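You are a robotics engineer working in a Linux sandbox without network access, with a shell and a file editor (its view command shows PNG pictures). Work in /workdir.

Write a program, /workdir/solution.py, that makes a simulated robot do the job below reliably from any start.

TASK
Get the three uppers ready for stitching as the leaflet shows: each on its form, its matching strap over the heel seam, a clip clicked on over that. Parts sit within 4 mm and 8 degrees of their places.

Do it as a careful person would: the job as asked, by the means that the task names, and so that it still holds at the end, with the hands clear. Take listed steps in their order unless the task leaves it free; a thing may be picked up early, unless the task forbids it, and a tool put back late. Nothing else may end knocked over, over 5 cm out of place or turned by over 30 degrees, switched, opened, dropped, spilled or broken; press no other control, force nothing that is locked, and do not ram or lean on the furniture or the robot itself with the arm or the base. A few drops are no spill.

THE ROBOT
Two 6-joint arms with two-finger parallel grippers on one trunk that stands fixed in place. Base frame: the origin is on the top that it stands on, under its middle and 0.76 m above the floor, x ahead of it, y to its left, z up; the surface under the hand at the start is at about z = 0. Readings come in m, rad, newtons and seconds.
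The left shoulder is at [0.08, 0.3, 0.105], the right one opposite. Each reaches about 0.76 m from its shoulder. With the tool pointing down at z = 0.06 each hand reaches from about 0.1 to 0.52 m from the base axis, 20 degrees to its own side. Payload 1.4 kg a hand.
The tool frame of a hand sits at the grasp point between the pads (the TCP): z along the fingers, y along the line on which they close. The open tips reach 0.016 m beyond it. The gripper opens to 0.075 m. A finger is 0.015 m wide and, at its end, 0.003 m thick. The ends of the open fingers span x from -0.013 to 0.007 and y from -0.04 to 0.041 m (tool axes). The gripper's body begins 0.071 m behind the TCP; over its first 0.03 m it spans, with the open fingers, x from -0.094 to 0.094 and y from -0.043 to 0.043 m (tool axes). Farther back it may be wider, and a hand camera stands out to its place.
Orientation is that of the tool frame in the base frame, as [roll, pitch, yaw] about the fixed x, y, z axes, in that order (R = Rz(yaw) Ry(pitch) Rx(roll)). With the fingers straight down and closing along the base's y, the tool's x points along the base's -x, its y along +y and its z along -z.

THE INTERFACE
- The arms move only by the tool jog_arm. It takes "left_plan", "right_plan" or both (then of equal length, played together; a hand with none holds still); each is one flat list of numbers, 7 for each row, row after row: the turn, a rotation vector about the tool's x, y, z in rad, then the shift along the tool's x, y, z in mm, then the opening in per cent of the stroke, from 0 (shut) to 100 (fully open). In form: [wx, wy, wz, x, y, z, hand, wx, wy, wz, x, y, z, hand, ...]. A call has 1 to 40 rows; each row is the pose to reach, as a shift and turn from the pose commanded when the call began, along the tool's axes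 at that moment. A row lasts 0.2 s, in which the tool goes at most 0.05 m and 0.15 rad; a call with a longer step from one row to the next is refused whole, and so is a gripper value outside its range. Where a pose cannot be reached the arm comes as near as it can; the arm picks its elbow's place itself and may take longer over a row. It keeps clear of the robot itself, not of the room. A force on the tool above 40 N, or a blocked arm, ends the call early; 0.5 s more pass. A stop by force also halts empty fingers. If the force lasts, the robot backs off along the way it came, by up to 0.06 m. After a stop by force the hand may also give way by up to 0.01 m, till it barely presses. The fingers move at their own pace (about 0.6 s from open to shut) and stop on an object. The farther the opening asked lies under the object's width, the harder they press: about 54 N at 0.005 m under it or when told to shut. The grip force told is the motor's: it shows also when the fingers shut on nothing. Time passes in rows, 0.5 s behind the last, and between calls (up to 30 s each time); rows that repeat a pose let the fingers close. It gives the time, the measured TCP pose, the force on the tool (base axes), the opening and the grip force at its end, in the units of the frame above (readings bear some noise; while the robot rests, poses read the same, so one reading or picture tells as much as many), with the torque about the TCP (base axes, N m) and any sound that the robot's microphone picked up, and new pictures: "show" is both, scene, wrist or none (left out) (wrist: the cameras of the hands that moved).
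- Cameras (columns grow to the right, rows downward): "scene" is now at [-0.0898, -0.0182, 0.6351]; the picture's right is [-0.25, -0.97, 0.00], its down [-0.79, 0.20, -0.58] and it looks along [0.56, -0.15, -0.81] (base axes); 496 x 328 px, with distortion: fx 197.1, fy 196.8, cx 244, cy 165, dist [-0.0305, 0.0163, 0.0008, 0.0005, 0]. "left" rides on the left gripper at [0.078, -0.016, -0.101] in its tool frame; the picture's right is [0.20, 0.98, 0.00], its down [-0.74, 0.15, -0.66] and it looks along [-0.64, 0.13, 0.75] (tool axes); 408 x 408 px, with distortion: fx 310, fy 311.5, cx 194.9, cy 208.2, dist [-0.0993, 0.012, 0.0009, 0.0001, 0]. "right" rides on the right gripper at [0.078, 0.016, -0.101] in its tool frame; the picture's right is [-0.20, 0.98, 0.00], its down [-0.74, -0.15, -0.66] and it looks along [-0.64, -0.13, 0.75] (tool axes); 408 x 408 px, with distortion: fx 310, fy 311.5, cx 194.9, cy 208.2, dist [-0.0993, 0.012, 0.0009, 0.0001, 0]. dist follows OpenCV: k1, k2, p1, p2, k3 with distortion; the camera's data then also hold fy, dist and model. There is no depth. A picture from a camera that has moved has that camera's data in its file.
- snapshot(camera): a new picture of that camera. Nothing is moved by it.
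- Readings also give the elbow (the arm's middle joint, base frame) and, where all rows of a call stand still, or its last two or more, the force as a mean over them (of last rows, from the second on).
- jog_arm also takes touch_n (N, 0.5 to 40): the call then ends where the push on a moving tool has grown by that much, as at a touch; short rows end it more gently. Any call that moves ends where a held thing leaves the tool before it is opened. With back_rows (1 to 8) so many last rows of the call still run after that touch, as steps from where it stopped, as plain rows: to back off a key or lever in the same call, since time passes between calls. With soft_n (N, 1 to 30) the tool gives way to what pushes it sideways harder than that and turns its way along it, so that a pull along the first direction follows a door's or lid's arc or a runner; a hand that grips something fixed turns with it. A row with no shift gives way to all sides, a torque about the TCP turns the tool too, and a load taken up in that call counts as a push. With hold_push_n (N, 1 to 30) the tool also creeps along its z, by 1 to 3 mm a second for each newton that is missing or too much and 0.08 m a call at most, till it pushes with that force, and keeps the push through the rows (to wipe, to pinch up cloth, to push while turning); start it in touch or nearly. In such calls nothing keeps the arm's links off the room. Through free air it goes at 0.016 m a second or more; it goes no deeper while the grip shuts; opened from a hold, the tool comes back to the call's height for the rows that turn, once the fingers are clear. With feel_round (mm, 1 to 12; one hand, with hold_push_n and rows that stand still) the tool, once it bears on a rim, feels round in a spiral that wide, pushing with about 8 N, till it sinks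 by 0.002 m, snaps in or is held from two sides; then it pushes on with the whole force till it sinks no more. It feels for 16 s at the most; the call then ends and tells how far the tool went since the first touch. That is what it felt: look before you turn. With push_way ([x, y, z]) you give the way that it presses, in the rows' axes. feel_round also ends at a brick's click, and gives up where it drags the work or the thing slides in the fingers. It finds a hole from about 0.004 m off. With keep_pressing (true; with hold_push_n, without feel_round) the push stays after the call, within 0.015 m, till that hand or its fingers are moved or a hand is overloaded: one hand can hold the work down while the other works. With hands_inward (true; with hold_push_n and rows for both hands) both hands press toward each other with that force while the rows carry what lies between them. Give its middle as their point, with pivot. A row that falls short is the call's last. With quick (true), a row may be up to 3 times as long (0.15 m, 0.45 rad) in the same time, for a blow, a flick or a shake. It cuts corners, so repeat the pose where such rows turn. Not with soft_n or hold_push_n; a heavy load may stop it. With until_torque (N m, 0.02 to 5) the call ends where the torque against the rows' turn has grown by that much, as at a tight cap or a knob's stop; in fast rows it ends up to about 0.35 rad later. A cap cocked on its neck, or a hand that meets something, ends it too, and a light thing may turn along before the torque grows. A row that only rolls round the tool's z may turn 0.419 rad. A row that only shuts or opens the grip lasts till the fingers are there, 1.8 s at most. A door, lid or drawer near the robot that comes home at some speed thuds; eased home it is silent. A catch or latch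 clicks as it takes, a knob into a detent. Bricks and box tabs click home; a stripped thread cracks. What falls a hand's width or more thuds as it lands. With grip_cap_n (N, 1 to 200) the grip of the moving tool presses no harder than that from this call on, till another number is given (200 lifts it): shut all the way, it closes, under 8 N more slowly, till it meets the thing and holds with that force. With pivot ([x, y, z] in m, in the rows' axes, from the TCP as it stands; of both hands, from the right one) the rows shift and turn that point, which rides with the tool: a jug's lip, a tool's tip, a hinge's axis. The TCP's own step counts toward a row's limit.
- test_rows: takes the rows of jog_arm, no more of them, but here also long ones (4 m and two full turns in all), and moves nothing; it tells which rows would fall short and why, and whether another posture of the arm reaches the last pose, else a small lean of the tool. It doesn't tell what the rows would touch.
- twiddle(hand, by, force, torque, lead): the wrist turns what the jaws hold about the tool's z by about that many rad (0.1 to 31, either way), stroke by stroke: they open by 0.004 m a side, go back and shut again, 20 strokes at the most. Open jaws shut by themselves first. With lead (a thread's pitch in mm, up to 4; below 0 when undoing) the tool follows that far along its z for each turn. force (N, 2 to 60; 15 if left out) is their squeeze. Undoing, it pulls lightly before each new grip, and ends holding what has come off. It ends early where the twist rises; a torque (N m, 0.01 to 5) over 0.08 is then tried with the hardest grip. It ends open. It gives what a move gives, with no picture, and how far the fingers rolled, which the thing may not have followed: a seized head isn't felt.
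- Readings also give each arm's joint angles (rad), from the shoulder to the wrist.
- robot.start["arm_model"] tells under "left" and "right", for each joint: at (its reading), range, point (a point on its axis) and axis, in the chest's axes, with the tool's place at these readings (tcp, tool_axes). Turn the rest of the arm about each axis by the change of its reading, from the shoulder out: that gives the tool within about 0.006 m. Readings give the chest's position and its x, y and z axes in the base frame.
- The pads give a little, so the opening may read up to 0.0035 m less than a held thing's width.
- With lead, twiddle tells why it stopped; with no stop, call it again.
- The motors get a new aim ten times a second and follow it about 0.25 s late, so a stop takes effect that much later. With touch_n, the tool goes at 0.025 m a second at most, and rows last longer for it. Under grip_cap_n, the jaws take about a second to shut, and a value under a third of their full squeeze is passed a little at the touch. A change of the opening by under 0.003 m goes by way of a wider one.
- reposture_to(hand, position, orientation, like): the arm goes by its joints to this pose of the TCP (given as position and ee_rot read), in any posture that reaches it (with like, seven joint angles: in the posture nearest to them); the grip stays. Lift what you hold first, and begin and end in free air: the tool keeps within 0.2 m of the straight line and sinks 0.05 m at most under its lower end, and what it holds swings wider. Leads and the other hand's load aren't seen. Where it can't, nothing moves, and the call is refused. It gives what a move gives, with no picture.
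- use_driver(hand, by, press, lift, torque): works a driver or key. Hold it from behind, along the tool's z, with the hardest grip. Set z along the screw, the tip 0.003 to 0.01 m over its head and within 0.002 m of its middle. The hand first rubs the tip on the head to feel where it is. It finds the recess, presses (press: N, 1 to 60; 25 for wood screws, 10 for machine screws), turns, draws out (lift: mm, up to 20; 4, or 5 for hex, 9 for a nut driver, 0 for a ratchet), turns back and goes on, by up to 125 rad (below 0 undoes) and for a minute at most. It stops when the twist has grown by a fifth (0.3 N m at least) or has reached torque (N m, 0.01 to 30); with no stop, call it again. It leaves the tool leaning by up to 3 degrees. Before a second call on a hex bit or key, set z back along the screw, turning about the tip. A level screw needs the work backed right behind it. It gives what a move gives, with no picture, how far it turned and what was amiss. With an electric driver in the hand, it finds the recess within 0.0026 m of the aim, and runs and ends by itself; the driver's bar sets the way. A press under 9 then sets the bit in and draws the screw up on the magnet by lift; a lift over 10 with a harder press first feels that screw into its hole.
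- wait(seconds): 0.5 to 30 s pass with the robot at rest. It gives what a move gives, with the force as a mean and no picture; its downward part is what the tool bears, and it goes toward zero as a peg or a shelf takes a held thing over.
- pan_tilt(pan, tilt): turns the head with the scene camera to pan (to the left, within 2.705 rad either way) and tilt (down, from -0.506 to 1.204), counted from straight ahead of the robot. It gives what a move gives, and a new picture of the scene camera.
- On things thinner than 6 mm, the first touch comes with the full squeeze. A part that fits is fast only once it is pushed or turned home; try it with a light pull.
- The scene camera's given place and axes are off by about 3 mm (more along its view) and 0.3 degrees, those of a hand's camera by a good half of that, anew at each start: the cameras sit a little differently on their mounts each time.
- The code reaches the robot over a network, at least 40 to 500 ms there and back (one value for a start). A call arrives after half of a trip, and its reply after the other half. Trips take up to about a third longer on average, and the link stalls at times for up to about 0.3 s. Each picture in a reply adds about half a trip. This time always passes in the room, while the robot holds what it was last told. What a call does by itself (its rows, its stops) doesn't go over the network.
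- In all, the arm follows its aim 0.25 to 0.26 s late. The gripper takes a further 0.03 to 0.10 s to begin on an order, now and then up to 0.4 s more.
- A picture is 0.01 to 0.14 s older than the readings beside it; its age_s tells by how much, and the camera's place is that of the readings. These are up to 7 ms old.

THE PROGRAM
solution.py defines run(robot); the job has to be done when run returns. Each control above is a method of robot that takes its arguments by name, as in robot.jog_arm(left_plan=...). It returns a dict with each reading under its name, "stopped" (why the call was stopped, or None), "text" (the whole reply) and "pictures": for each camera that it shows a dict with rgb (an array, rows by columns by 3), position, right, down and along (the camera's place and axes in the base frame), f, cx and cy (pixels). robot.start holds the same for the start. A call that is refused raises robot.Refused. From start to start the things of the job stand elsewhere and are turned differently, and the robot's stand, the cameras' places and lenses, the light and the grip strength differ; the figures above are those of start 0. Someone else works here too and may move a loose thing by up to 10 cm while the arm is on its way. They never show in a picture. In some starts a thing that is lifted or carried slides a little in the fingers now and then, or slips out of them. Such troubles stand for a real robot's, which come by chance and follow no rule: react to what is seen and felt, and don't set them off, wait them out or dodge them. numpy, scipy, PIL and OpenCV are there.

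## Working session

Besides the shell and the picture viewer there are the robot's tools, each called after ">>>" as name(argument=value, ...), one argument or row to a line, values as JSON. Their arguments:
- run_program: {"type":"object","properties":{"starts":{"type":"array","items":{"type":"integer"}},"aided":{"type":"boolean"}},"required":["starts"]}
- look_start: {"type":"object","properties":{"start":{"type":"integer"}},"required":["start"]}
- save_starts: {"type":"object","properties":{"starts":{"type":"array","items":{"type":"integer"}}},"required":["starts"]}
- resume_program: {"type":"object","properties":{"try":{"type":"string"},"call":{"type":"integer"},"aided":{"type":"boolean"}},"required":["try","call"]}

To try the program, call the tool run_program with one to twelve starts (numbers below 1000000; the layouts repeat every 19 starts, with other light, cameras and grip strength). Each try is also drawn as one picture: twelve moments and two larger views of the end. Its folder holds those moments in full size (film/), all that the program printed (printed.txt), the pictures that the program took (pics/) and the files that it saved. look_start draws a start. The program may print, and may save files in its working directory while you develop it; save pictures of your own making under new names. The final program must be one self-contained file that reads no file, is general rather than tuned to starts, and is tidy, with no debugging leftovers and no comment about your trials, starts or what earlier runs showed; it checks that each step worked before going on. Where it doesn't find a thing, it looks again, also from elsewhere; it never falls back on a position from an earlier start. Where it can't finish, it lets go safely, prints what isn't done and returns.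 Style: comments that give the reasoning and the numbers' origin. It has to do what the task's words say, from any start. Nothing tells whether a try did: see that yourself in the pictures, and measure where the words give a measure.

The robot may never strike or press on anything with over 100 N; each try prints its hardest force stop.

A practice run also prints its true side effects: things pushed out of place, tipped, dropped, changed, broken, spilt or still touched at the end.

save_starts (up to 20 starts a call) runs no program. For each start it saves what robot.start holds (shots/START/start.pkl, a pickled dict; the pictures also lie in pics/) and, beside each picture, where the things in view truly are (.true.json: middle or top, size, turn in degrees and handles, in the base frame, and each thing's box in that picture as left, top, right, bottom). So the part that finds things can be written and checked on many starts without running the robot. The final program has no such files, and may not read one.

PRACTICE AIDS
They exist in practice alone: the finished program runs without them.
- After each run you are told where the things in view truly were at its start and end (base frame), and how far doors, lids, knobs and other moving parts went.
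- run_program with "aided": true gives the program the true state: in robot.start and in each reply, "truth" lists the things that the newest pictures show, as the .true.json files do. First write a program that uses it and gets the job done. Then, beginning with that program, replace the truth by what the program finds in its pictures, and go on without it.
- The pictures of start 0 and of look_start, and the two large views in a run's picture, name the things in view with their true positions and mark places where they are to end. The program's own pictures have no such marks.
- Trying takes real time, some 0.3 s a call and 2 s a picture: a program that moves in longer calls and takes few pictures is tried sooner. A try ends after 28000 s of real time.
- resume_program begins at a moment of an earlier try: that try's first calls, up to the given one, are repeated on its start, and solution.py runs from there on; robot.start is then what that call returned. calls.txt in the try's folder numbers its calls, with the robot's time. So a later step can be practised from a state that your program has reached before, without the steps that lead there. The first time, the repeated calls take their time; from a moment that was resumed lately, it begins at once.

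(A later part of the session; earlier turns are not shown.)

```bash
cd /workdir; cat src/p4_belief.py src/p4b_kinds.py
```

```text
# ----------------------------------------------------------------------------------- belief

def spread(x, y, z, about_x, about_y, about_z):
    """Standard deviations of a pose, given in mm and degrees."""
    return np.r_[np.array([x, y, z]) * MM, np.array([about_x, about_y, about_z]) * DEG]


class Belief:
    """The filter's state: small corrections to the arms, cameras and parts, and their covariance."""

    def __init__(self):
        self.x, self.P = np.zeros(0), np.zeros((0, 0))

    def add(self, sigma):
        slots = slice(len(self.x), len(self.x) + len(sigma))
        self.x, self.P = np.pad(self.x, (0, len(sigma))), np.pad(self.P, (0, len(sigma)))
        self.fade(slots, np.diag(sigma))
        return slots

    def fade(self, slots, root, keep=0.):
        """Forget what is known of these corrections, but for the share `keep`; `root` is that of their covariance."""
        self.x[slots] *= keep
        self.P[slots] *= keep
        self.P[:, slots] *= keep
        self.P[slots, slots] += root @ root.T * (1 - keep ** 2)

    def updated(self, information, pull):
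        return self.x + np.linalg.solve(np.eye(len(self.x)) + self.P @ information, self.P @ pull)


class Part:
    """A rigid thing.  Its pose is its parent's, then `anchor`, then the filter's correction."""

    def __init__(self, belief, name, mesh=None, paint=None, kind=None):
        self.belief, self.name, self.mesh, self.paint, self.kind = belief, name, mesh, paint, kind
        self.big = kind in (None, UPPER_KIND)
        self.parent, self.anchor, self.lost_at = None, None, None  # no anchor: not found yet, or lost
        self.slots, self.sigma = belief.add(np.zeros(6)), np.zeros(6)

    def put(self, parent, anchor, sigma):
        """`sigma` tells how far it may be off, along and about the parent's axes."""
        self.parent, self.anchor, self.sigma = parent, anchor, sigma
        self.belief.fade(self.slots, np.kron(np.eye(2), anchor[:3, :3].T) * sigma)

    def loosen(self, sigma=None):
        """Allow for its having moved since the last picture."""
        self.put(self.parent, self.local(), self.sigma if sigma is None else sigma)

    def lose(self):
        if self.known():
            self.lost_at = self.pose()
        self.parent, self.anchor = None, None

    def local(self, x=None):
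        return self.anchor @ step((self.belief.x if x is None else x)[self.slots])

    def pose(self, x=None):
        return self.parent.pose(x) @ self.local(x) if self.parent else self.local(x)

    def lineage(self):
        return [self] + (self.parent.lineage() if self.parent else [])

    def known(self):
        return all(part.anchor is not None for part in self.lineage())


class Tool(Part):
    """A hand where it truly is, from the joint readings.

    An arm's error is explained to half a millimetre by a shifted and tilted base, an offset
    at each joint and a sag of the elbow and the wrist; the rest is `play`, which changes slowly
    with the posture."""

    PLAY = np.diag(spread(0.6, 0.6, 0.6, 0.2, 0.2, 0.2))

    def __init__(self, belief, side):
        super().__init__(belief, side + " hand")
        self.side, self.anchor, self.joints = side, np.eye(4), np.zeros(6)
        self.play = self.slots
        belief.add(np.r_[spread(3, 3, 3, 0.8, 0.8, 0.5), np.array([1.5, 1.5, 2, 2, 3, 3, 1, 0.3, 0.3]) * DEG])
        self.slots = slice(self.play.start, len(belief.x))
        belief.fade(self.play, self.PLAY)

    def read(self, T):
        joints = solve_joints(self.side, T)
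        self.belief.fade(self.play, self.PLAY, keep=np.exp(-np.sum((joints - self.joints) ** 2)))
        self.joints = joints

    def errors(self, joints, x=None):
        """The poses of the play and of the base, and how far each joint is off its reading."""
        play, base, offsets, sag = np.split((self.belief.x if x is None else x)[self.slots], [6, 12, 18])
        # The levers that gravity has on the elbow and the two wrist joints.
        forearm, hand, roll = joints[..., 1:3].sum(-1), joints[..., 1:4].sum(-1), joints[..., 4]
        levers = np.zeros_like(joints)
        levers[..., 2:5] = np.stack([np.sin(forearm - FOREARM_BEND), np.sin(hand) * np.cos(roll),
                                     np.cos(hand) * np.sin(roll)], -1)
        return step(play), step(base), offsets + np.r_[0, 0, sag, 0] * levers

    def true_pose(self, joints, x=None):
        play, base, off = self.errors(joints, x)
        return base @ chain(self.side, joints + off)[-1] @ play

    def local(self, x=None):
        return self.true_pose(self.joints, x)

    def joints_for(self, T):
        """The joint readings at which the hand truly is at pose T, or at each of a stack of poses."""
        play, base, _ = self.errors(self.joints)
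        joints = solve_joints(self.side, inverse(base) @ T @ inverse(play))
        return joints - self.errors(joints)[2]


class Fit:
    """The filter's update for one picture: `subjects` are fitted, `others` only hide them."""

    # Blur and the meshes' own errors limit what one picture can tell about a part.
    FLOOR = spread(0.2, 0.2, 0.2, 0.15, 0.15, 0.15)

    def __init__(self, view, camera, subjects, others, start=None):
        """`start` is a pose in the camera's axes for the first subject, to begin the fit from."""
        belief = camera.belief
        self.belief, self.view, self.camera, self.subjects = belief, view, camera, subjects

        def poses(x, parts):
            back = inverse(camera.pose(x))
            return [back @ part.pose(x) for part in parts]

        gains = self.gains(camera, poses)
        x = belief.x
        if start is not None:
            weighed = gains[0].T / (10 * self.FLOOR) ** 2
            x = belief.updated(weighed @ gains[0], weighed @ gap(poses(x, subjects)[0], start))
        reaches = [None] * len(subjects)
        for lap in itertools.count():
            items = list(zip([part.mesh for part in subjects + others], poses(x, subjects + others)))
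            self.outlines = [Outline(view, items, k) for k in range(len(subjects))]
            for k, outline in enumerate(self.outlines):
                if lap == 0:  # search as far as the belief leaves open
                    slopes = outline.misses(items[k][1])[1] @ gains[k]
                    doubt = np.sqrt(np.max(((slopes @ belief.P) * slopes).sum(1), initial=0))
                    reaches[k] = np.clip(2 * doubt, 3, 12 if start is None else 7)
                else:
                    reaches[k] = max(2, 0.7 * reaches[k])
                outline.search(reaches[k])
            for _ in range(3):
                self.information, pull = self.evidence(poses(x, subjects), gains, reaches)
                x = belief.updated(self.information, pull + self.information @ (x - belief.x))
            if lap > 1 and max(reaches) == 2:
                break
        self.x = x
        self.shown, self.matched = {}, {}
        for part, outline, T in zip(subjects, self.outlines, poses(x, subjects)):
            matched = (abs(outline.misses(T)[0]) < outline.slack) & (outline.clear > 0.3)
            self.shown[part], self.matched[part] = np.sum(matched | outline.sure), np.sum(matched)

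    def gains(self, camera, poses):
        """How each correction moves each subject as the camera sees it."""
        x = self.belief.x
        gains = np.zeros((len(self.subjects), 6, len(x)))
        backs = [inverse(T) for T in poses(x, self.subjects)]
        for link in {link for part in self.subjects + [camera] for link in part.lineage()}:
            for slot in range(link.slots.start, link.slots.stop):
                nudged = x + 1e-4 * (np.arange(len(x)) == slot)
                for k, T in enumerate(poses(nudged, self.subjects)):
                    D = (backs[k] @ T) * 1e4
                    gains[k, :, slot] = D[0, 3], D[1, 3], D[2, 3], D[2, 1], D[0, 2], D[1, 0]
        return gains

    def evidence(self, poses, gains, reaches):
        information, pull = 0, 0
        for outline, T, gain, reach in zip(self.outlines, poses, gains, reaches):
            miss, slope = outline.misses(T)
            # Borders scatter by 0.5 px; far ones are mostly wrong ones and count little.
            far = miss / outline.slack / max(0.4, 0.2 * reach)
            weight = outline.clear / (1 + far ** 2) / (0.5 * outline.slack) ** 2
            # Blur may also move all of a part's borders outward, by 0.2 px.
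            slope = np.c_[slope, np.ones(len(miss))]
            sharp = slope.T @ (slope * weight[:, None])
            soften = np.linalg.inv(np.eye(7) + sharp * np.r_[self.FLOOR, 0.2] ** 2)
            information += gain.T @ (soften @ sharp)[:6, :6] @ gain
            pull -= gain.T @ (soften @ slope.T @ (weight * miss))[:6]
        return information, pull

    def share(self, part):
        """The share of the part's borders that the picture bears out; a few borders prove nothing."""
        return self.matched.get(part, 0) / max(self.shown.get(part, 0), 12)

    def convinces(self, part):
        """A right fit has a share of over 0.7, in deep shade 0.58, and a wrong one under 0.5.

        But a bare heel's own outline bears out up to 0.67 of a strap, and a strap that is there over 0.8."""
        return self.share(part) > (0.7 if part.kind is STRAP_KIND and part.parent and part.parent.kind else 0.55)

    def accept(self):
        P = np.linalg.solve(np.eye(len(self.x)) + self.belief.P @ self.information, self.belief.P)
        self.belief.x, self.belief.P = self.x, (P + P.T) / 2


# --------------------------------------------------------------------------------- handling

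# How far a part may be from where it was last seen, by what it rests on.
ON_TABLE = spread(6, 6, 0.3, 0.2, 0.2, 3)        # flat, but it may have been nudged
ON_FORM = spread(0.7, 0.7, 0.15, 0.1, 0.1, 0.4)  # an upper has 1.5 mm of play round its form
ON_EDGE = spread(2, 0.5, 0.3, 2, 1, 1.5)         # straps and clips slide along what they hang on
FALLEN = spread(1.5, 1.5, 1, 4, 4, 4)            # a strap or clip that lies anyhow
LET_GO = spread(1.5, 1.5, 2, 2, 2, 2)
ASTRAY = spread(5, 5, 6, 6, 6, 4)

# A strap's fold rests on the rim, at the seam: half a wall in from the heel's outside and 0.5 mm
# more, since the wall curves away under its edges.  The clip rests on the fold.
HOOK = {paint: shift(-1.8 * MM * size, (-120.2 * size + WALL / 2 + 0.5) * MM, 56.1 * MM * size)
        for paint, size in SIZE.items()}
CLIP_SEAT = shift(z=STRAP_THICKNESS * MM)

STROKE = 0.075
# The hand's pose in the part's axes before and after the pads have closed, the part's width there,
# the opening to come with, and a cost that ranks the grips; one more move of a part costs 1.
Grip = namedtuple("Grip", "pose hold span opening cost")


PAD = shift(1.4 * MM, 0, 11 * MM)  # where the pads take small parts: 5 mm from their tips


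def pinch(height, thickness, width, yaw, lean):
    """A grip at this height of a strap or clip (mm), across its thickness or its width."""
    T = up(pointing(yaw, lean) @ inverse(PAD), height * MM)
    span = (width if yaw % 180 else thickness) * MM
    # At a lean of -35 degrees the camera looks down the part's length and sees next to nothing of it.
    return Grip(T, T, span, span + 14 * MM,
                abs(lean - 10) / 150 + 0.3 * (yaw % 180 > 0) + 3 * ramp(-abs(lean + 35), -35, 0) ** 2)


def top_pinches(section, shoulder=-np.inf):
    """Grips near the top, with the pads above a thicker `shoulder` (mm).

    Those across the width and those that lean far get a fallen part upright again."""
    grips, pad = [], MM * np.array([(-3.8, 0, 15.9), (6.6, 0, 15.9), (6.9, 0, 4), (-14.6, 0, 4)])  # its last 12 mm
    for yaw, lean in itertools.product((0, 180, 90, 270), [*range(-60, 61, 5), -70, 70, -80, 80, -95, 95]):
        grip = pinch(*section, yaw, lean)
        T = up(grip.pose, 0 if yaw % 180 else max(0, shoulder * MM - moved(grip.pose, pad)[:, 2].min()))
        grips.append(grip._replace(pose=T, hold=T))
    return grips


def side_pinches(*sections):
    """Grips from all sides at these sections."""
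    return [pinch(*section, yaw, lean)
            for section in sections for yaw in (0, 180, 90, 270) for lean in range(-180, 180, 15)]


def end_pinches(top, bottom, sides):
    """Grips from end to end (mm), coming from these sides (degrees; 0 is that of the long leg).

    They take a part that lies along a wall, and can roll it over."""
    poses = [shift(z=(top + bottom) / 2 * MM) @ turn(Z, side * DEG) @ turn(X, 90 * DEG) @ pointing(yaw, 0)
             @ inverse(PAD) @ shift(z=-2.5 * MM) for side in sides for yaw in (0, 180)]
    return [Grip(T, T, (top - bottom) * MM, (top - bottom + 12) * MM, 1) for T in poses]


def roughened(grips):
    """These grips opened less, off centre or askew, for tight corners: the closing pads shove and turn the part."""
    rough = []
    for grip, twist, slant, (x, y) in itertools.product(
            grips, (0, 17, -17, 34, -34), (0, 12, -12, 23, -23), [(0, 0), (4, 0), (-4, 0), (0, 3), (0, -3)]):
        askew, hold = np.hypot(twist, slant), grip.hold @ shift(x * MM)
        if askew < 30 or grip.span < 0.02:  # a long part would slip off the pads
            pose = hold @ PAD @ turn(Z, twist * DEG) @ turn(X, slant * DEG) @ shift(y=y * MM) @ inverse(PAD)
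            rough.append(Grip(pose, hold, grip.span, grip.span + (7 + askew / 5) * MM,
                              1 + askew / 60 + abs(x) / 10 + abs(y) / 5 + 10 * grip.span))
    return rough


def waist_grips():
    """Grips across an upper's waist, low down where the walls are upright, from behind the heel or the toe.

    Far out the arm can only come at a slant; the closing pads then roll the upper by half of it.
    Nearer the heel the hand can lean more without touching the rim, and so reaches 50 mm farther still."""
    waist, heel = shift(0, -0.035, 0.023), shift(0, -0.075, 0.028)
    stances = [(waist, yaw, lean, 0.1 * (yaw < 0)) for yaw in (90, -90) for lean in (8, 0, 16, -8, 22)]
    stances += [(heel, 90, lean, 1) for lean in (8, 22, 32)]
    return [Grip(*[spot @ turn(Y, angle * DEG) @ pointing(yaw, lean) for angle in (slant, slant / 2)], 0.054, STROKE,
                 cost + abs(lean - 8) / 100 + (slant / 12) ** 2)
            for spot, yaw, lean, cost in stances for slant in (0, 8, -8, 15, -15, 22, -22)]


def wall_pinches():
    """A last resort for an upper that lies against another: grips of one side wall, above the form's top.

    The wall leans in by 5 degrees there, and the gripper reads 2 mm on it."""
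    grips = []
    for side, yaw, lean, slant in itertools.product((1, -1), (90, -90), (8, -8, 22), (0, 12, -12)):
        wall = shift(0.025 * side, -0.055, 0.036) @ turn(Y, -5 * side * DEG)
        pose, hold = [wall @ turn(Y, angle * DEG) @ pointing(yaw, lean) for angle in (slant, 0)]
        grips.append(Grip(pose, hold, 2 * MM, 24 * MM, 4 + abs(lean - 8) / 100 + (slant / 12) ** 2))
    return grips


def lying(side, tipped):
    """A strap or clip turned about its length and tipped over along x (degrees); side 0 is that of the long leg."""
    return turn(Y, tipped * DEG) @ turn(Z, (side + 90) * DEG)


@dataclass(eq=False)
class Kind:
    """How a kind of part is handled."""

    grips: list
    rough: list          # more grips, for a part that has fallen
    give: float          # to clear what is under the fingers, a grip may be taken so much higher
    fall: float          # and the part let go so much higher
    hovers: tuple        # the heights from which the hand looks before it takes the part
    approach: list       # and each (height, way back from the toe) from which it looks before it lowers it
    stride: float        # how far it is lowered in one call
    slip: np.ndarray     # how it may shift in the hand
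    rests: list          # how it can lie on the table
    rolls: tuple = (0,)  # by how many degrees about its length it may be off that when it is let go


# A form is 15 mm high and narrows toward its top, so it guides an upper that is let go over it.
UPPER_KIND = Kind(
    grips=waist_grips() + wall_pinches(), rough=[], give=16 * MM, fall=16 * MM,
    hovers=(0.065, 0.042), approach=[(0.035, 0), (0.018, 0)], stride=4 * MM,
    slip=spread(2, 0.5, 3, 1.5, 2.5, 1.5), rests=[np.eye(4)])
# The long leg (44 mm) goes down outside the heel first and then comes in, till the short one (22 mm) is over the rim.
STRAP_KIND = Kind(
    grips=top_pinches((-4.3, 8.4, 15)), give=6 * MM, fall=13 * MM,
    rough=(side_pinches((-4.3, 8.4, 15), (-11, 8.5, 15), (-17, 8.7, 15))
           + end_pinches(1.9, -44, range(-105, 106, 15)) + end_pinches(1.9, -22, range(150, 211, 15))),
    hovers=(0.04, 0.018), approach=[(0.057, 0.006), (0.028, 0.004), (0.027, 0)], stride=2.5 * MM,
    slip=spread(0.4, 0.3, 2, 1.5, 3, 1.5), rests=[lying(90, 90), lying(-90, 90), lying(0, 88.5), lying(180, 93)])
# The pads take the tab and stay 2.8 mm clear of the bow.  A clip on its face must be rolled onto its side first.
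CLIP_ENDS = end_pinches(14.9, -16.5, range(0, 360, 15))
CLIP_KIND = Kind(
    grips=top_pinches((9, 4.9, 12), shoulder=4.5) + CLIP_ENDS, give=6 * MM, fall=5 * MM,
    rough=side_pinches((10, 4.9, 12), (-4, 13.2, 13)) + CLIP_ENDS,
    hovers=(0.04, 0.016), approach=[(0.035, 0), (0.02, 0)], stride=2 * MM, slip=spread(0.4, 0.3, 2, 1.5, 3, 1.5),
    rests=[lying(90, 90), lying(-90, 90), lying(0, 104), lying(180, 104), lying(0, 0)], rolls=(0, 25, -25))


def resting(part, T, height=0.):
    """Pose T, raised or lowered till the part stands on a surface of this height."""
    return up(T, height - moved(T, part.mesh.points)[:, 2].min())


# ------------------------------------------------------------------------------------- room

def lattice(x, y, z):
    """Points about 25 mm apart on the surface of a block (mm)."""
    axes = [np.linspace(low, high, int((high - low) / 25) + 2) for low, high in (x, y, z)]
    points = np.array(list(itertools.product(*axes)))
    return MM * points[((points == points.min(0)) | (points == points.max(0))).any(1)]


# The fingers' rail, its crank, the gripper's body with the camera, and the wrist (tool axes).  By the
# torque when it touches, the crank's end comes to 53 mm of the grasp point; it needs less margin.
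BODY = np.vstack([lattice((-60, 14), (-62, 62), (-75, -55)), lattice((-94, -75), (-43, 43), (-71, -57)),
                  lattice((-94, 94), (-43, 43), (-120, -71)), lattice((-85, 0), (-40, 40), (-220, -150))])


@functools.cache
def finger_points(span, opening):
    """Points round the room that the fingers sweep between these two widths (tool axes)."""
    cuts = np.array(FINGER_CUTS) * MM
    z = np.linspace(cuts[0, 0], cuts[-1, 0], 30)
    low, high, inner, outer = [np.interp(z, cuts[:, 0], column) for column in cuts[:, 1:].T]
    edges = [(k, x) for k in range(30) for x in np.linspace(low[k], high[k], 5 if k == 29 else 2)]
    return np.array([(x, way * y, z[k]) for k, x in edges for way in (1, -1)
                     for y in np.linspace(span / 2 + inner[k], opening / 2 + outer[k] + MM, 6)])


def clearance(points, boxes):
    """Each point's distance from the nearest box (pose, low corner, high corner); negative inside."""
    least, columns = np.inf, points.reshape(-1, 3).T.copy()
    for T, low, high in boxes:
        out = abs(T[:3, :3].T @ (columns - moved(T, (low + high) / 2)[:, None])) - (high - low)[:, None] / 2
        least = np.minimum(least, np.linalg.norm(np.maximum(out, 0), axis=0) + np.minimum(out.max(0), 0))
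    return least.reshape(points.shape[:-1])


class Relief:
    """The height of the things over each square millimetre of the table."""

    CORNER = np.float32([-0.2, -1])

    def __init__(self, things):
        self.exact = np.zeros((1700, 1000), np.float32)
        faces = np.vstack([moved(thing.pose(), thing.mesh.points)[thing.mesh.faces] for thing in things])
        faces = faces[np.cross(faces[:, 1] - faces[:, 0], faces[:, 2] - faces[:, 0])[:, 2] > 0]
        tops = faces[..., 2].max(1)
        for k in np.argsort(tops):
            cv2.fillConvexPoly(self.exact, np.round((faces[k, :, :2] - self.CORNER) / MM).astype(np.int32), tops[k])
        self.widened = cv2.dilate(self.exact, np.ones((25, 25)))  # to close the gaps between BODY's points
        self.narrowed = cv2.erode(self.exact, np.ones((9, 9)))  # what a fallen part surely lies on, not beside

    def sunk(self, points, heights):
        """How deep the deepest of each set of points lies under these heights; negative if all are above."""
        flat = (points[..., :2].reshape(-1, points.shape[-2], 2).astype(np.float32) - self.CORNER) * np.float32(1 / MM)
        return (cv2.remap(heights, flat, None, cv2.INTER_NEAREST).reshape(points.shape[:-1]) - points[..., 2]).max(-1)

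    def lift(self, T, grip):
        """How much higher a hand at T must be for its fingers to clear things by 1 mm, its body by 8."""
        return np.maximum(np.maximum(self.sunk(moved(T, finger_points(grip.span, grip.opening)), self.exact) + MM, 0),
                          self.sunk(moved(T, BODY), self.widened) + 8 * MM)
```

```bash
cd /workdir; cat src/p5_motion.py src/p6_cell.py
```

```text
# ----------------------------------------------------------------------------------- motion

class Trouble(Exception):
    """A step did not work out; the text says what was seen or felt."""


JOINT_MARGIN = 0.02  # the arm rests up to 0.01 rad off its command; twice that is kept from a joint's end


class Arm:
    """One arm with its gripper and camera.  All poses that it is given are true ones."""

    def __init__(self, cell, side):
        self.cell, self.side, self.opening = cell, side, STROKE
        self.held, self.grasp = None, None  # the part in the fingers, and the grip that it was taken with
        belief, way = cell.belief, 1 if side == "right" else -1
        self.tool = Tool(belief, side)
        # The camera's nominal mount; at each start it sits about a millimetre off that.
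        self.camera = Part(belief, side + " camera")
        self.camera.put(self.tool, frame([-0.2025 * way, 0.9793, 0], [-0.6426, -0.1329 * way, 0.7546],
                                         [0.0778, 0.016 * way, -0.1007]), spread(1.5, 1, 1.6, 0.15, 0.15, 0.15))
        self.fingers = Part(belief, "fingers")
        self.housing = Part(belief, "housing", block((-60, 14), (-75, 75), (-100, -50), FINGER))
        self.camera.blinds = [self.fingers, self.housing]
        for part in self.camera.blinds:
            part.put(self.tool, np.eye(4), np.zeros(6))

    def read(self, reply):
        self.reading = shift(*reply[self.side + "_position"])
        self.reading[:3, :3] = Rotation.from_euler("xyz", reply[self.side + "_ee_rot"]).as_matrix()
        self.width = reply[self.side + "_grip_width"]
        self.force = np.array(reply[self.side + "_wrist_force"])
        self.tool.read(self.reading)
        self.fingers.mesh = fingers_mesh(self.width)

    def outline(self, links=6):
        """Generous blocks round the arm's first links, for what it hides in the pictures."""
        _, shoulder, elbow, wrist, _, _, tool = chain(self.side, self.tool.joints)
        blocks = [((-50, 50), (-50, 50), (-105, 45), shift(*SHOULDER[self.side])),
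                  ((-42, 42), (-50, 50), (-42, 305), shoulder), ((-95, 10), (-45, 45), (0, 280), elbow),
                  ((-90, 45), (-50, 50), (-35, 115), wrist), ((-85, 100), (-65, 65), (-170, -55), tool),
                  ((-50, 12), (-55, 55), (-55, 20), tool)]
        return functools.reduce(Mesh.__add__, [block(x, y, z, FINGER).placed(T) for x, y, z, T in blocks[:links]])

    def margin(self, T):
        return joint_margin(self.tool.joints_for(T)) - JOINT_MARGIN

    def within_reach(self, T):
        """The pose itself or, since the wrist cannot bend far enough higher up, with the fingers leant outward."""
        across = np.cross(T[:3, 3] - SHOULDER[self.side], [0, 0, 1])
        across = T[:3, :3].T @ across / np.linalg.norm(across)
        leant = (T @ step(np.r_[0, 0, 0, across * lean * DEG]) for lean in range(0, 46, 3))
        return next((pose for pose in leant if self.margin(pose) > 0), T)

    def jog(self, steps):
        """One call; `steps` lead from where the hand is."""
        plan = [float(v) for x in steps for v in (*x[3:], *x[:3] / MM, 100 * self.opening / STROKE)]
        reply = self.cell.call("jog_arm", **{self.side + "_plan": plan})
        if self.held and self.width < self.grasp.span / 2:
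            lost, self.held = self.held, None
            lost.lose()
            raise Trouble(f"the {lost.name} has left the fingers")
        if reply["stopped"]:
            raise Trouble(f"the {self.side} arm was stopped: {reply['stopped']}")

    def follow(self, readings):
        """Rows count from the hand's reading, so the arm's lag never adds up from call to call."""
        readings = list(readings) + [readings[-1]]  # the last row lets the arm come to rest
        for k in range(0, len(readings), 30):
            self.jog([gap(self.reading, T) for T in readings[k:k + 30]])

    def grip(self, opening):
        self.opening = float(np.clip(opening, 0, STROKE))
        self.jog([np.zeros(6)] * 3)

    def glide(self, goal, stride=0.015):
        """Go straight to `goal`."""
        if self.margin(goal) < -JOINT_MARGIN:
            raise Trouble(f"the {self.side} arm cannot reach the pose")
        way = gap(self.reading, chain(self.side, self.tool.joints_for(goal))[-1])
        rows = int(max(np.linalg.norm(way[:3]) / stride, np.linalg.norm(way[3:]) / 0.08)) + 1
        self.follow([self.reading @ step(way * (k + 1) / rows) for k in range(rows)])

    def rise(self, height):
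        """Go straight up, or as far as the arm can without leaning."""
        for part in (1, 0.8, 0.6, 0.4, 0.2):
            goal = up(self.tool.pose(), height * part)
            if self.margin(goal) > -JOINT_MARGIN / 2:
                self.glide(goal, stride=0.008)
                return

    def settle(self, goal, tolerance=0.6 * MM):
        """Friction leaves the hand 1 to 3 mm off its command: steer the rest away."""
        for _ in range(5):
            if np.linalg.norm(self.force) > 9:  # in free air it reads under 5 N
                raise Trouble(f"the {self.side} hand has met something")
            error = gap(self.tool.pose(), goal)
            if np.linalg.norm(error[:3]) > 0.01 or np.linalg.norm(error[3:]) > 0.08:
                self.glide(goal)
            elif np.linalg.norm(error[:3]) > tolerance or np.linalg.norm(error[3:]) > 0.7 * DEG:
                self.jog([0.8 * error])
            else:
                return

    def lower(self, goal, stride, press=7 * MM, axis=UPWARD):
        """Go down to `goal` in short calls that each steer back to the line through it along `axis`.

        Ends at a click, or when the hand lags `press` behind its command: the arm is a spring of
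        about 1 N/mm, and a truer gauge than the force reading with the joints' friction in it.
        Then eases off.  Returns the height left over the goal."""
        lag, clicks, now, limit = 0., self.cell.clicks, self.tool.pose(), spread(9, 9, 9, 4, 4, 4)
        for _ in range(60):
            left = axis @ (now - goal)[:3, 3]
            if left < 0.4 * MM or lag > press or self.cell.clicks > clicks:
                break
            drop = min(left + 0.3 * MM, stride)
            # A gain of 0.6 sideways keeps the joints' stick and slip from swinging up.
            aside = np.clip(0.6 * gap(now, up(goal, left, axis)), -limit, limit)
            self.jog([np.r_[-drop * axis @ now[:3, :3], 0, 0, 0] + aside])
            before, now = now, self.tool.pose()
            lag = max(0., lag + drop - axis @ (before - now)[:3, 3])
        if lag > 3 * MM:  # up to 2 mm are the joints' friction
            self.jog([np.r_[(lag - 1.5 * MM) * axis @ now[:3, :3], 0, 0, 0]])
        return left

    def draw_up(self, height, axes):
        """Go along the z of these axes in short calls that sway 1.2 mm to either side along their y.

        Rubbing steadily on one side, a strap would lift its upper's heel till the wall wedges
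        between its legs; at each change of side the heel drops back."""
        start = self.tool.pose()
        for k in range(1, round(height / (3 * MM)) + 1):
            goal = shift(*axes[:3, :3] @ [0, 1.2 * MM * (-1) ** k, 3 * MM * k]) @ start
            self.jog([gap(self.tool.pose(), goal)])

    def travel(self, goal):
        """Go to `goal` by the joints, on the shortest of some routes that keeps clear of things."""
        def joints_for(T):
            joints = self.tool.joints_for(self.within_reach(T))
            return np.clip(joints, JOINT_LOW + JOINT_MARGIN, JOINT_HIGH - JOINT_MARGIN)

        def raised(T, height):
            return up(T, max(height - T[2, 3], 0))

        start, boxes = self.tool.pose(), self.cell.obstacles(self.held)
        points = np.vstack([BODY[::2], self.fingers.mesh.points])
        if self.held:
            mesh = self.held.mesh
            points = np.vstack([points, moved(self.held.local(), mesh.points[::len(mesh.points) // 60 + 1])])
        routes = []
        for height, radius in itertools.product((0, 0.10, 0.13, 0.16, 0.2), (None, 0.3, 0.24)):
            stops = [joints_for(raised(T, height)) for T in (start, goal)]
            if radius:  # draw the hand in on the way, as round the leaflet's edge
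                between = [self.tool.true_pose(stops[0] + (stops[1] - stops[0]) * part) for part in (0.2, 0.8)]
                outs = [T[:2, 3] - SHOULDER[self.side][:2] for T in between]
                stops[1:1] = [joints_for(shift(*out * (radius / np.linalg.norm(out) - 1)) @ T)
                              for T, out in zip(between, outs)]
            stops = [self.tool.joints] + stops + [joints_for(goal)]
            path = np.vstack([np.linspace(a, b, int(abs(b - a).max() / 0.05) + 2)[1:]
                              for a, b in itertools.pairwise(stops)])
            swept = moved(np.array([self.tool.true_pose(joints) for joints in path]), points)
            tight = np.maximum(0.03 - clearance(swept, boxes).min(1), 0) / 0.01  # the arm sags by up to 10 mm
            routes.append((np.sum(tight ** 3) + abs(np.diff(stops, axis=0)).sum(), stops))
        stops = min(routes, key=lambda route: route[0])[1]
        readings = []
        for a, b in itertools.pairwise(stops):
            # Rows of 35 mm and 0.11 rad leave room for the lag below the 50 mm and 0.15 rad allowed.
            fine = [chain(self.side, joints)[-1] for joints in np.linspace(a, b, 11)]
            hops = np.array([gap(A, B) for A, B in itertools.pairwise(fine)]) * 10 / np.repeat([0.035, 0.11], 3)
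            rows = int(np.linalg.norm(hops.reshape(-1, 3), axis=1).max()) + 1
            readings += [chain(self.side, joints)[-1] for joints in np.linspace(a, b, rows + 1)[1:]]
        self.follow(readings)

    def gaze(self, point, distance, yaws, lean=10):
        """Bring the camera so far from the point, looking toward the first of the yaws (degrees) that it can.

        At a lean of -20 degrees it looks about straight down."""
        boxes, points = self.cell.obstacles(), np.vstack([BODY, fingers_mesh(STROKE).points])
        for mores in [(0, -10, 10), (-20, 20, 30)]:
            for back, yaw, more in itertools.product((0, 0.03, 0.06), yaws, mores):
                # The point then shows a little below the picture's middle, clear of the open fingers.
                T = shift(*point) @ pointing(yaw, lean + more) @ shift(0.01, 0, 0.12 - distance - back)
                if self.margin(T) > 0.02 and clearance(moved(T, points), boxes).min() > 0.012:
                    self.opening = self.opening if self.held else STROKE
                    self.travel(T)
                    return True
        return False

    def park(self, swing=None, reach=0.3):
        """Wait high above the table, turned by `swing` degrees about the shoulder or else aside."""
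        if swing is None:
            swing = -50 if self.side == "right" else 35
        goal = shift(*SHOULDER[self.side][:2]) @ turn(Z, swing * DEG) @ shift(reach, 0, 0.17) @ pointing(0, 22)
        if apart(self.tool.pose(), goal)[0] > 0.03:
            self.travel(goal)


# ------------------------------------------------------------------------------- the cell

# Where to look for a part: at `poses` on a parent, each moved by the level `shifts`, within `sigma`.
Guess = namedtuple("Guess", "parent sigma poses shifts")
# Swing (degrees) and reach of the right and the left arm, and the head's pan, for views past the arms.
LOOKOUTS = [((), (), 0), ((50, 0.45), (), -0.7),
            ((-75, 0.42), (70, 0.42), 0.15), ((70, 0.45), (70, 0.42), -0.95)]
# Generous blocks round the head's pole: its foot, and the shaft that slants backward.
POLE = (block((-52, 52), (-52, 52), (0, 75), FINGER)
        + block((-25, 45), (-35, 35), (0, 400), FINGER).placed(turn(Y, -15 * DEG)))

# Half length, half width, bottom and top of an arm's foot plate, its column and the shoulder's motor.
ARM_BASE = [(0.04, 0.1, 0, 0.025), (0.04, 0.045, 0, 0.14), (0.054, 0.05, 0.085, 0.122)]
# The leaflet stands behind the board and leans away from it.
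LEAFLET, LEAFLET_WIDTH = shift(0, 0.165) @ turn(X, -15 * DEG), 0.42


class Cell:
    """The robot and what it knows of the things round it."""

    def __init__(self, robot):
        belief = Belief()
        self.robot, self.belief, self.clicks = robot, belief, 0
        self.arms = {side: Arm(self, side) for side in ("right", "left")}
        self.head, self.shade = Part(belief, "head camera"), Part(belief, "robot")
        self.shade.anchor, self.head.blinds = np.eye(4), [self.shade]
        self.board = Part(belief, "board", board_mesh(), WOOD)
        self.leaflet = -0.28, 0.28  # what is kept free for it along the board, until its edge is seen
        self.holder = Part(belief, "holder", holder_mesh(), WOOD)
        self.uppers = {paint: Part(belief, f"{name} upper", upper_mesh(paint), paint, UPPER_KIND)
                       for paint, name in NAMES.items()}
        self.straps = {paint: Part(belief, f"{name} strap", strap_mesh(paint), paint, STRAP_KIND)
                       for paint, name in NAMES.items()}
        self.clips = [Part(belief, "clip", clip_mesh(), YELLOW, CLIP_KIND) for _ in CLIP_SLOTS]
        self.things = [self.board, self.holder, *self.uppers.values(), *self.straps.values(), *self.clips]
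        for clip, slot in zip(self.clips, CLIP_SLOTS):
            clip.put(self.holder, slot, ON_EDGE)
        self.read(robot.start)

    def read(self, reply):
        self.reply = reply
        self.clicks += any(sound in str(reply.get("heard")) for sound in ("snap", "click"))
        for arm in self.arms.values():
            arm.read(reply)

    def call(self, control, **arguments):
        try:
            reply = getattr(self.robot, control)(**arguments)
        except self.robot.Refused as refusal:
            raise Trouble(f"{control} was refused: {refusal}") from None
        if "right_position" in reply:  # a snapshot comes without readings
            self.read(reply)
        return reply

    def riders(self, part):
        return [thing for thing in self.things if thing.parent is part and thing.anchor is not None]

    def others(self, part):
        """The known things, but for this part and what it carries."""
        return [thing for thing in self.things if thing.known() and part not in thing.lineage()]

    def fixtures(self):
        """Boxes (pose, low corner, high corner) round what is never moved."""
        boxes = [(shift(z=-1), -np.ones(3) * [2, 2, 1], np.ones(3) * [2, 2, 1]),  # the table
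                 (shift(), np.array([-0.3, -0.045, 0]), np.array([0.045, 0.045, 1]))]  # the head's pole
        boxes += [(shift(*shoulder[:2]), np.array([-x, -y, low]), np.array([x, y, high]))
                  for shoulder in SHOULDER.values() for x, y, low, high in ARM_BASE]
        if self.board.known():
            left, right = self.leaflet
            boxes.append((self.board.pose() @ LEAFLET, np.array([left, -0.01, -0.05]), np.array([right, 0.19, 0.3])))
        return boxes

    def obstacles(self, but=None):
        return self.fixtures() + [(thing.pose(), thing.mesh.points.min(0), thing.mesh.points.max(0))
                                  for thing in self.others(but)]

    # -- looking

    def fit(self, view, camera, subjects, start=None):
        others = [part for part in self.things + camera.blinds if part.known() and part not in subjects]
        return Fit(view, camera, subjects, others, start)

    def expected(self, view, camera, parts):
        """The depth and the paint that these parts should show in each pixel."""
        grid = np.stack(np.meshgrid(*[np.arange(1, size, 3) for size in view.size]), -1)
        back = inverse(camera.pose())
        return [cv2.resize(np.float32(image).reshape(grid.shape[:2]), tuple(view.size), interpolation=cv2.INTER_NEAREST)
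                for image in cast([(part.mesh, back @ part.pose()) for part in parts], view.rays(grid))[:2]]

    def sight(self, view, camera, part):
        known = dict.fromkeys(self.others(part) + camera.blinds + [self.shade])
        return Sight(view, camera.pose(), part, *self.expected(view, camera, list(known)))

    def blobs(self, view, camera, part, size):
        """Where patches (`size` px or more) of the part's paint lie that no known thing explains."""
        sight = self.sight(view, camera, part)
        likeness = view.maps[part.paint] if part.big else view.areas(part.paint)
        blobs = cv2.GaussianBlur(likeness * (1 - sight.explained), (0, 0), size / 2)
        v, u = np.nonzero((blobs == cv2.dilate(blobs, np.ones((17, 17)))) & (blobs > 0.25))
        rays, eye = view.rays(np.c_[u, v][np.argsort(-blobs[v, u])]), camera.pose()
        depth = cast([(thing.mesh, inverse(eye) @ thing.pose()) for thing in self.others(part)], rays)[0]
        depth = np.minimum(depth, eye[2, 3] / np.maximum(-rays @ eye[2, :3], 1e-3))  # or the table
        depth -= 0.02 if part.big else 0.005  # the patch is about half the part's height before what is behind it
        spots = moved(eye, rays * depth[:, None])
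        spots = spots[(spots[:, 0] > -0.05) & (np.linalg.norm(spots - SHOULDER["right"], axis=1) < 0.82)]
        return spots if part.big else spots[clearance(spots, self.fixtures()[1:]) > 0]  # not the leaflet's drawings

    def search(self, view, camera, part, guesses):
        """Fit the likeliest poses of each guess and keep the best, if it is convincing.

        With no sigma in a guess, the part is where it was and the camera is not."""
        riders, hidden = self.riders(part), self.expected(view, camera, camera.blinds)[1] == FINGER

        def match(T, shifts, x=None):
            back, shifts = inverse(camera.pose(x)), shifts @ levelled(T)[:3, :3].T
            items = [(part.mesh, back @ T)] + [(rider.mesh, back @ T @ rider.local()) for rider in riders]
            scores = scan(view, items, shifts @ back[:3, :3].T, hidden)
            return scores.max(), shift(*shifts[scores.argmax()]) @ T

        # The head's camera shows so few borders that the painted areas must bear them out; near by,
        # a strap seen on edge has hardly any area.
        before, rated, least = (part.parent, part.anchor, part.sigma), [], 0.35 if camera is self.head else -0.1
        for parent, sigma, poses, shifts in guesses:
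            base = parent.pose() if parent else np.eye(4)
            hits = sorted((match(base @ T, shifts) for T in poses), key=lambda hit: -hit[0])
            for area, T in hits[:5 if len(guesses) < 3 else 2]:
                if area > least - 0.25:
                    if sigma is not None:
                        part.put(parent, inverse(base) @ T, sigma)
                    fit = self.fit(view, camera, [part], inverse(camera.pose()) @ T if sigma is None else None)
                    area = match(part.pose(fit.x), np.zeros((1, 3)), fit.x)[0]
                    if fit.convinces(part) and area > least:
                        rating = (area + 0.5) * fit.share(part) * (0.85 if sigma is ASTRAY else 1)  # it fits anything
                        rated.append((rating, (parent, part.anchor, sigma), fit))
        part.parent, part.anchor, part.sigma = before
        if rated:
            _, found, fit = max(rated, key=lambda choice: choice[0])
            if found[2] is not None:
                part.put(*found)
            fit.accept()
        return bool(rated)

    def spot(self, view, part):
        """Look for a part all over the table in a picture of the head's camera."""
        # Board and holder must be within the right arm's reach; the left can hand uppers on to it.
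        spots = [spot for spot in self.blobs(view, self.head, part, 7)
                 if part.kind or np.linalg.norm(spot - SHOULDER["right"]) < 0.6]
        poses = [shift(*spot[:2]) @ turn(Z, yaw * DEG) for spot in spots[:5] for yaw in range(0, 360, 15)]
        # The blob may lie anywhere on the part.
        return self.search(view, self.head, part, [Guess(None, ON_TABLE, poses, grid_of(*part.mesh.points.max(0)[:2]))])

    def spot_leaflet(self, view):
        """Find the leaflet's left edge, to within 10 mm: the paper is a third brighter than table and wall."""
        xs, T = np.arange(-0.34, -0.1, 0.002), inverse(self.head.pose()) @ self.board.pose() @ LEAFLET
        pixels = view.pixel(moved(T, [[(x, 0, z) for x in xs] for z in np.arange(0.03, 0.26, 0.01)]))
        red = cv2.remap(view.rgb, np.float32(pixels), None, cv2.INTER_LINEAR, borderMode=cv2.BORDER_REPLICATE)[..., 0]
        rise = np.median(cv2.filter2D(np.log(red + 1), -1, np.sign(np.arange(-6, 7))[None] / 6), 0)
        if rise.max() > 0.15:
            self.leaflet = xs[rise.argmax()] + np.array([-0.01, LEAFLET_WIDTH + 0.01])

    def overview(self, picture):
        """The view of the head's camera, with the robot as it stands in it."""
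        view, self.head.anchor = View(picture), frame(picture["right"], picture["along"], picture["position"])
        self.shade.mesh = POLE + self.arms["right"].outline() + self.arms["left"].outline()
        return view

    def find(self, *parts):
        """Find big parts with the head's camera, moving the arms out of its way; tells whether all were."""
        for right, left, pan in LOOKOUTS:
            self.arms["left"].park(*left)
            self.arms["right"].park(*right)
            view = self.overview(self.call("pan_tilt", pan=pan, tilt=0.98)["pictures"]["scene"])
            for part in parts:
                if not part.known() and self.spot(view, part):
                    part.loosen()  # this camera's place is itself some millimetres off
                    if part is self.board:
                        self.spot_leaflet(view)
            if all(part.known() for part in parts):
                return True
        return False

    def snap(self, arm):
        self.view = View(self.call("snapshot", camera=arm.side)["pictures"][arm.side])
        self.shade.mesh = POLE + self.arms["right"].outline(1) + self.arms["left"].outline(1)

    def look(self, arm, *wanted, again=False, lenient=()):
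        """Fit parts in a picture of the hand's camera; returns those that are not as expected.

        What rides on them, the board and the empty fingers are fitted too: they tie down the camera.
        Those, and the `lenient` ones, pass when they show too few borders to be judged."""
        if not again:
            self.snap(arm)
        riders = [rider for part in wanted if part is not self.board for rider in self.riders(part)]
        subjects = list(dict.fromkeys([*wanted, *riders, self.board] + ([] if arm.held else [arm.fingers])))
        missing = []
        while subjects:
            fit = self.fit(self.view, arm.camera, subjects)
            wrong = [part for part in subjects
                     if not fit.convinces(part) and (fit.shown[part] > 11 or part in wanted and part not in lenient)]
            if not wrong:
                fit.accept()
                break
            missing.append(min(wrong, key=fit.share))
            subjects.remove(missing[-1])
        return missing


def grid_of(x, y):
    """Up to some 400 shifts that cover so much to either side."""
    pitch = max(np.sqrt(x * y) / 10, 1.5 * MM)
    return np.array(list(itertools.product(*[np.arange(-half, half + pitch / 2, pitch) for half in (x, y, 0)])))
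```

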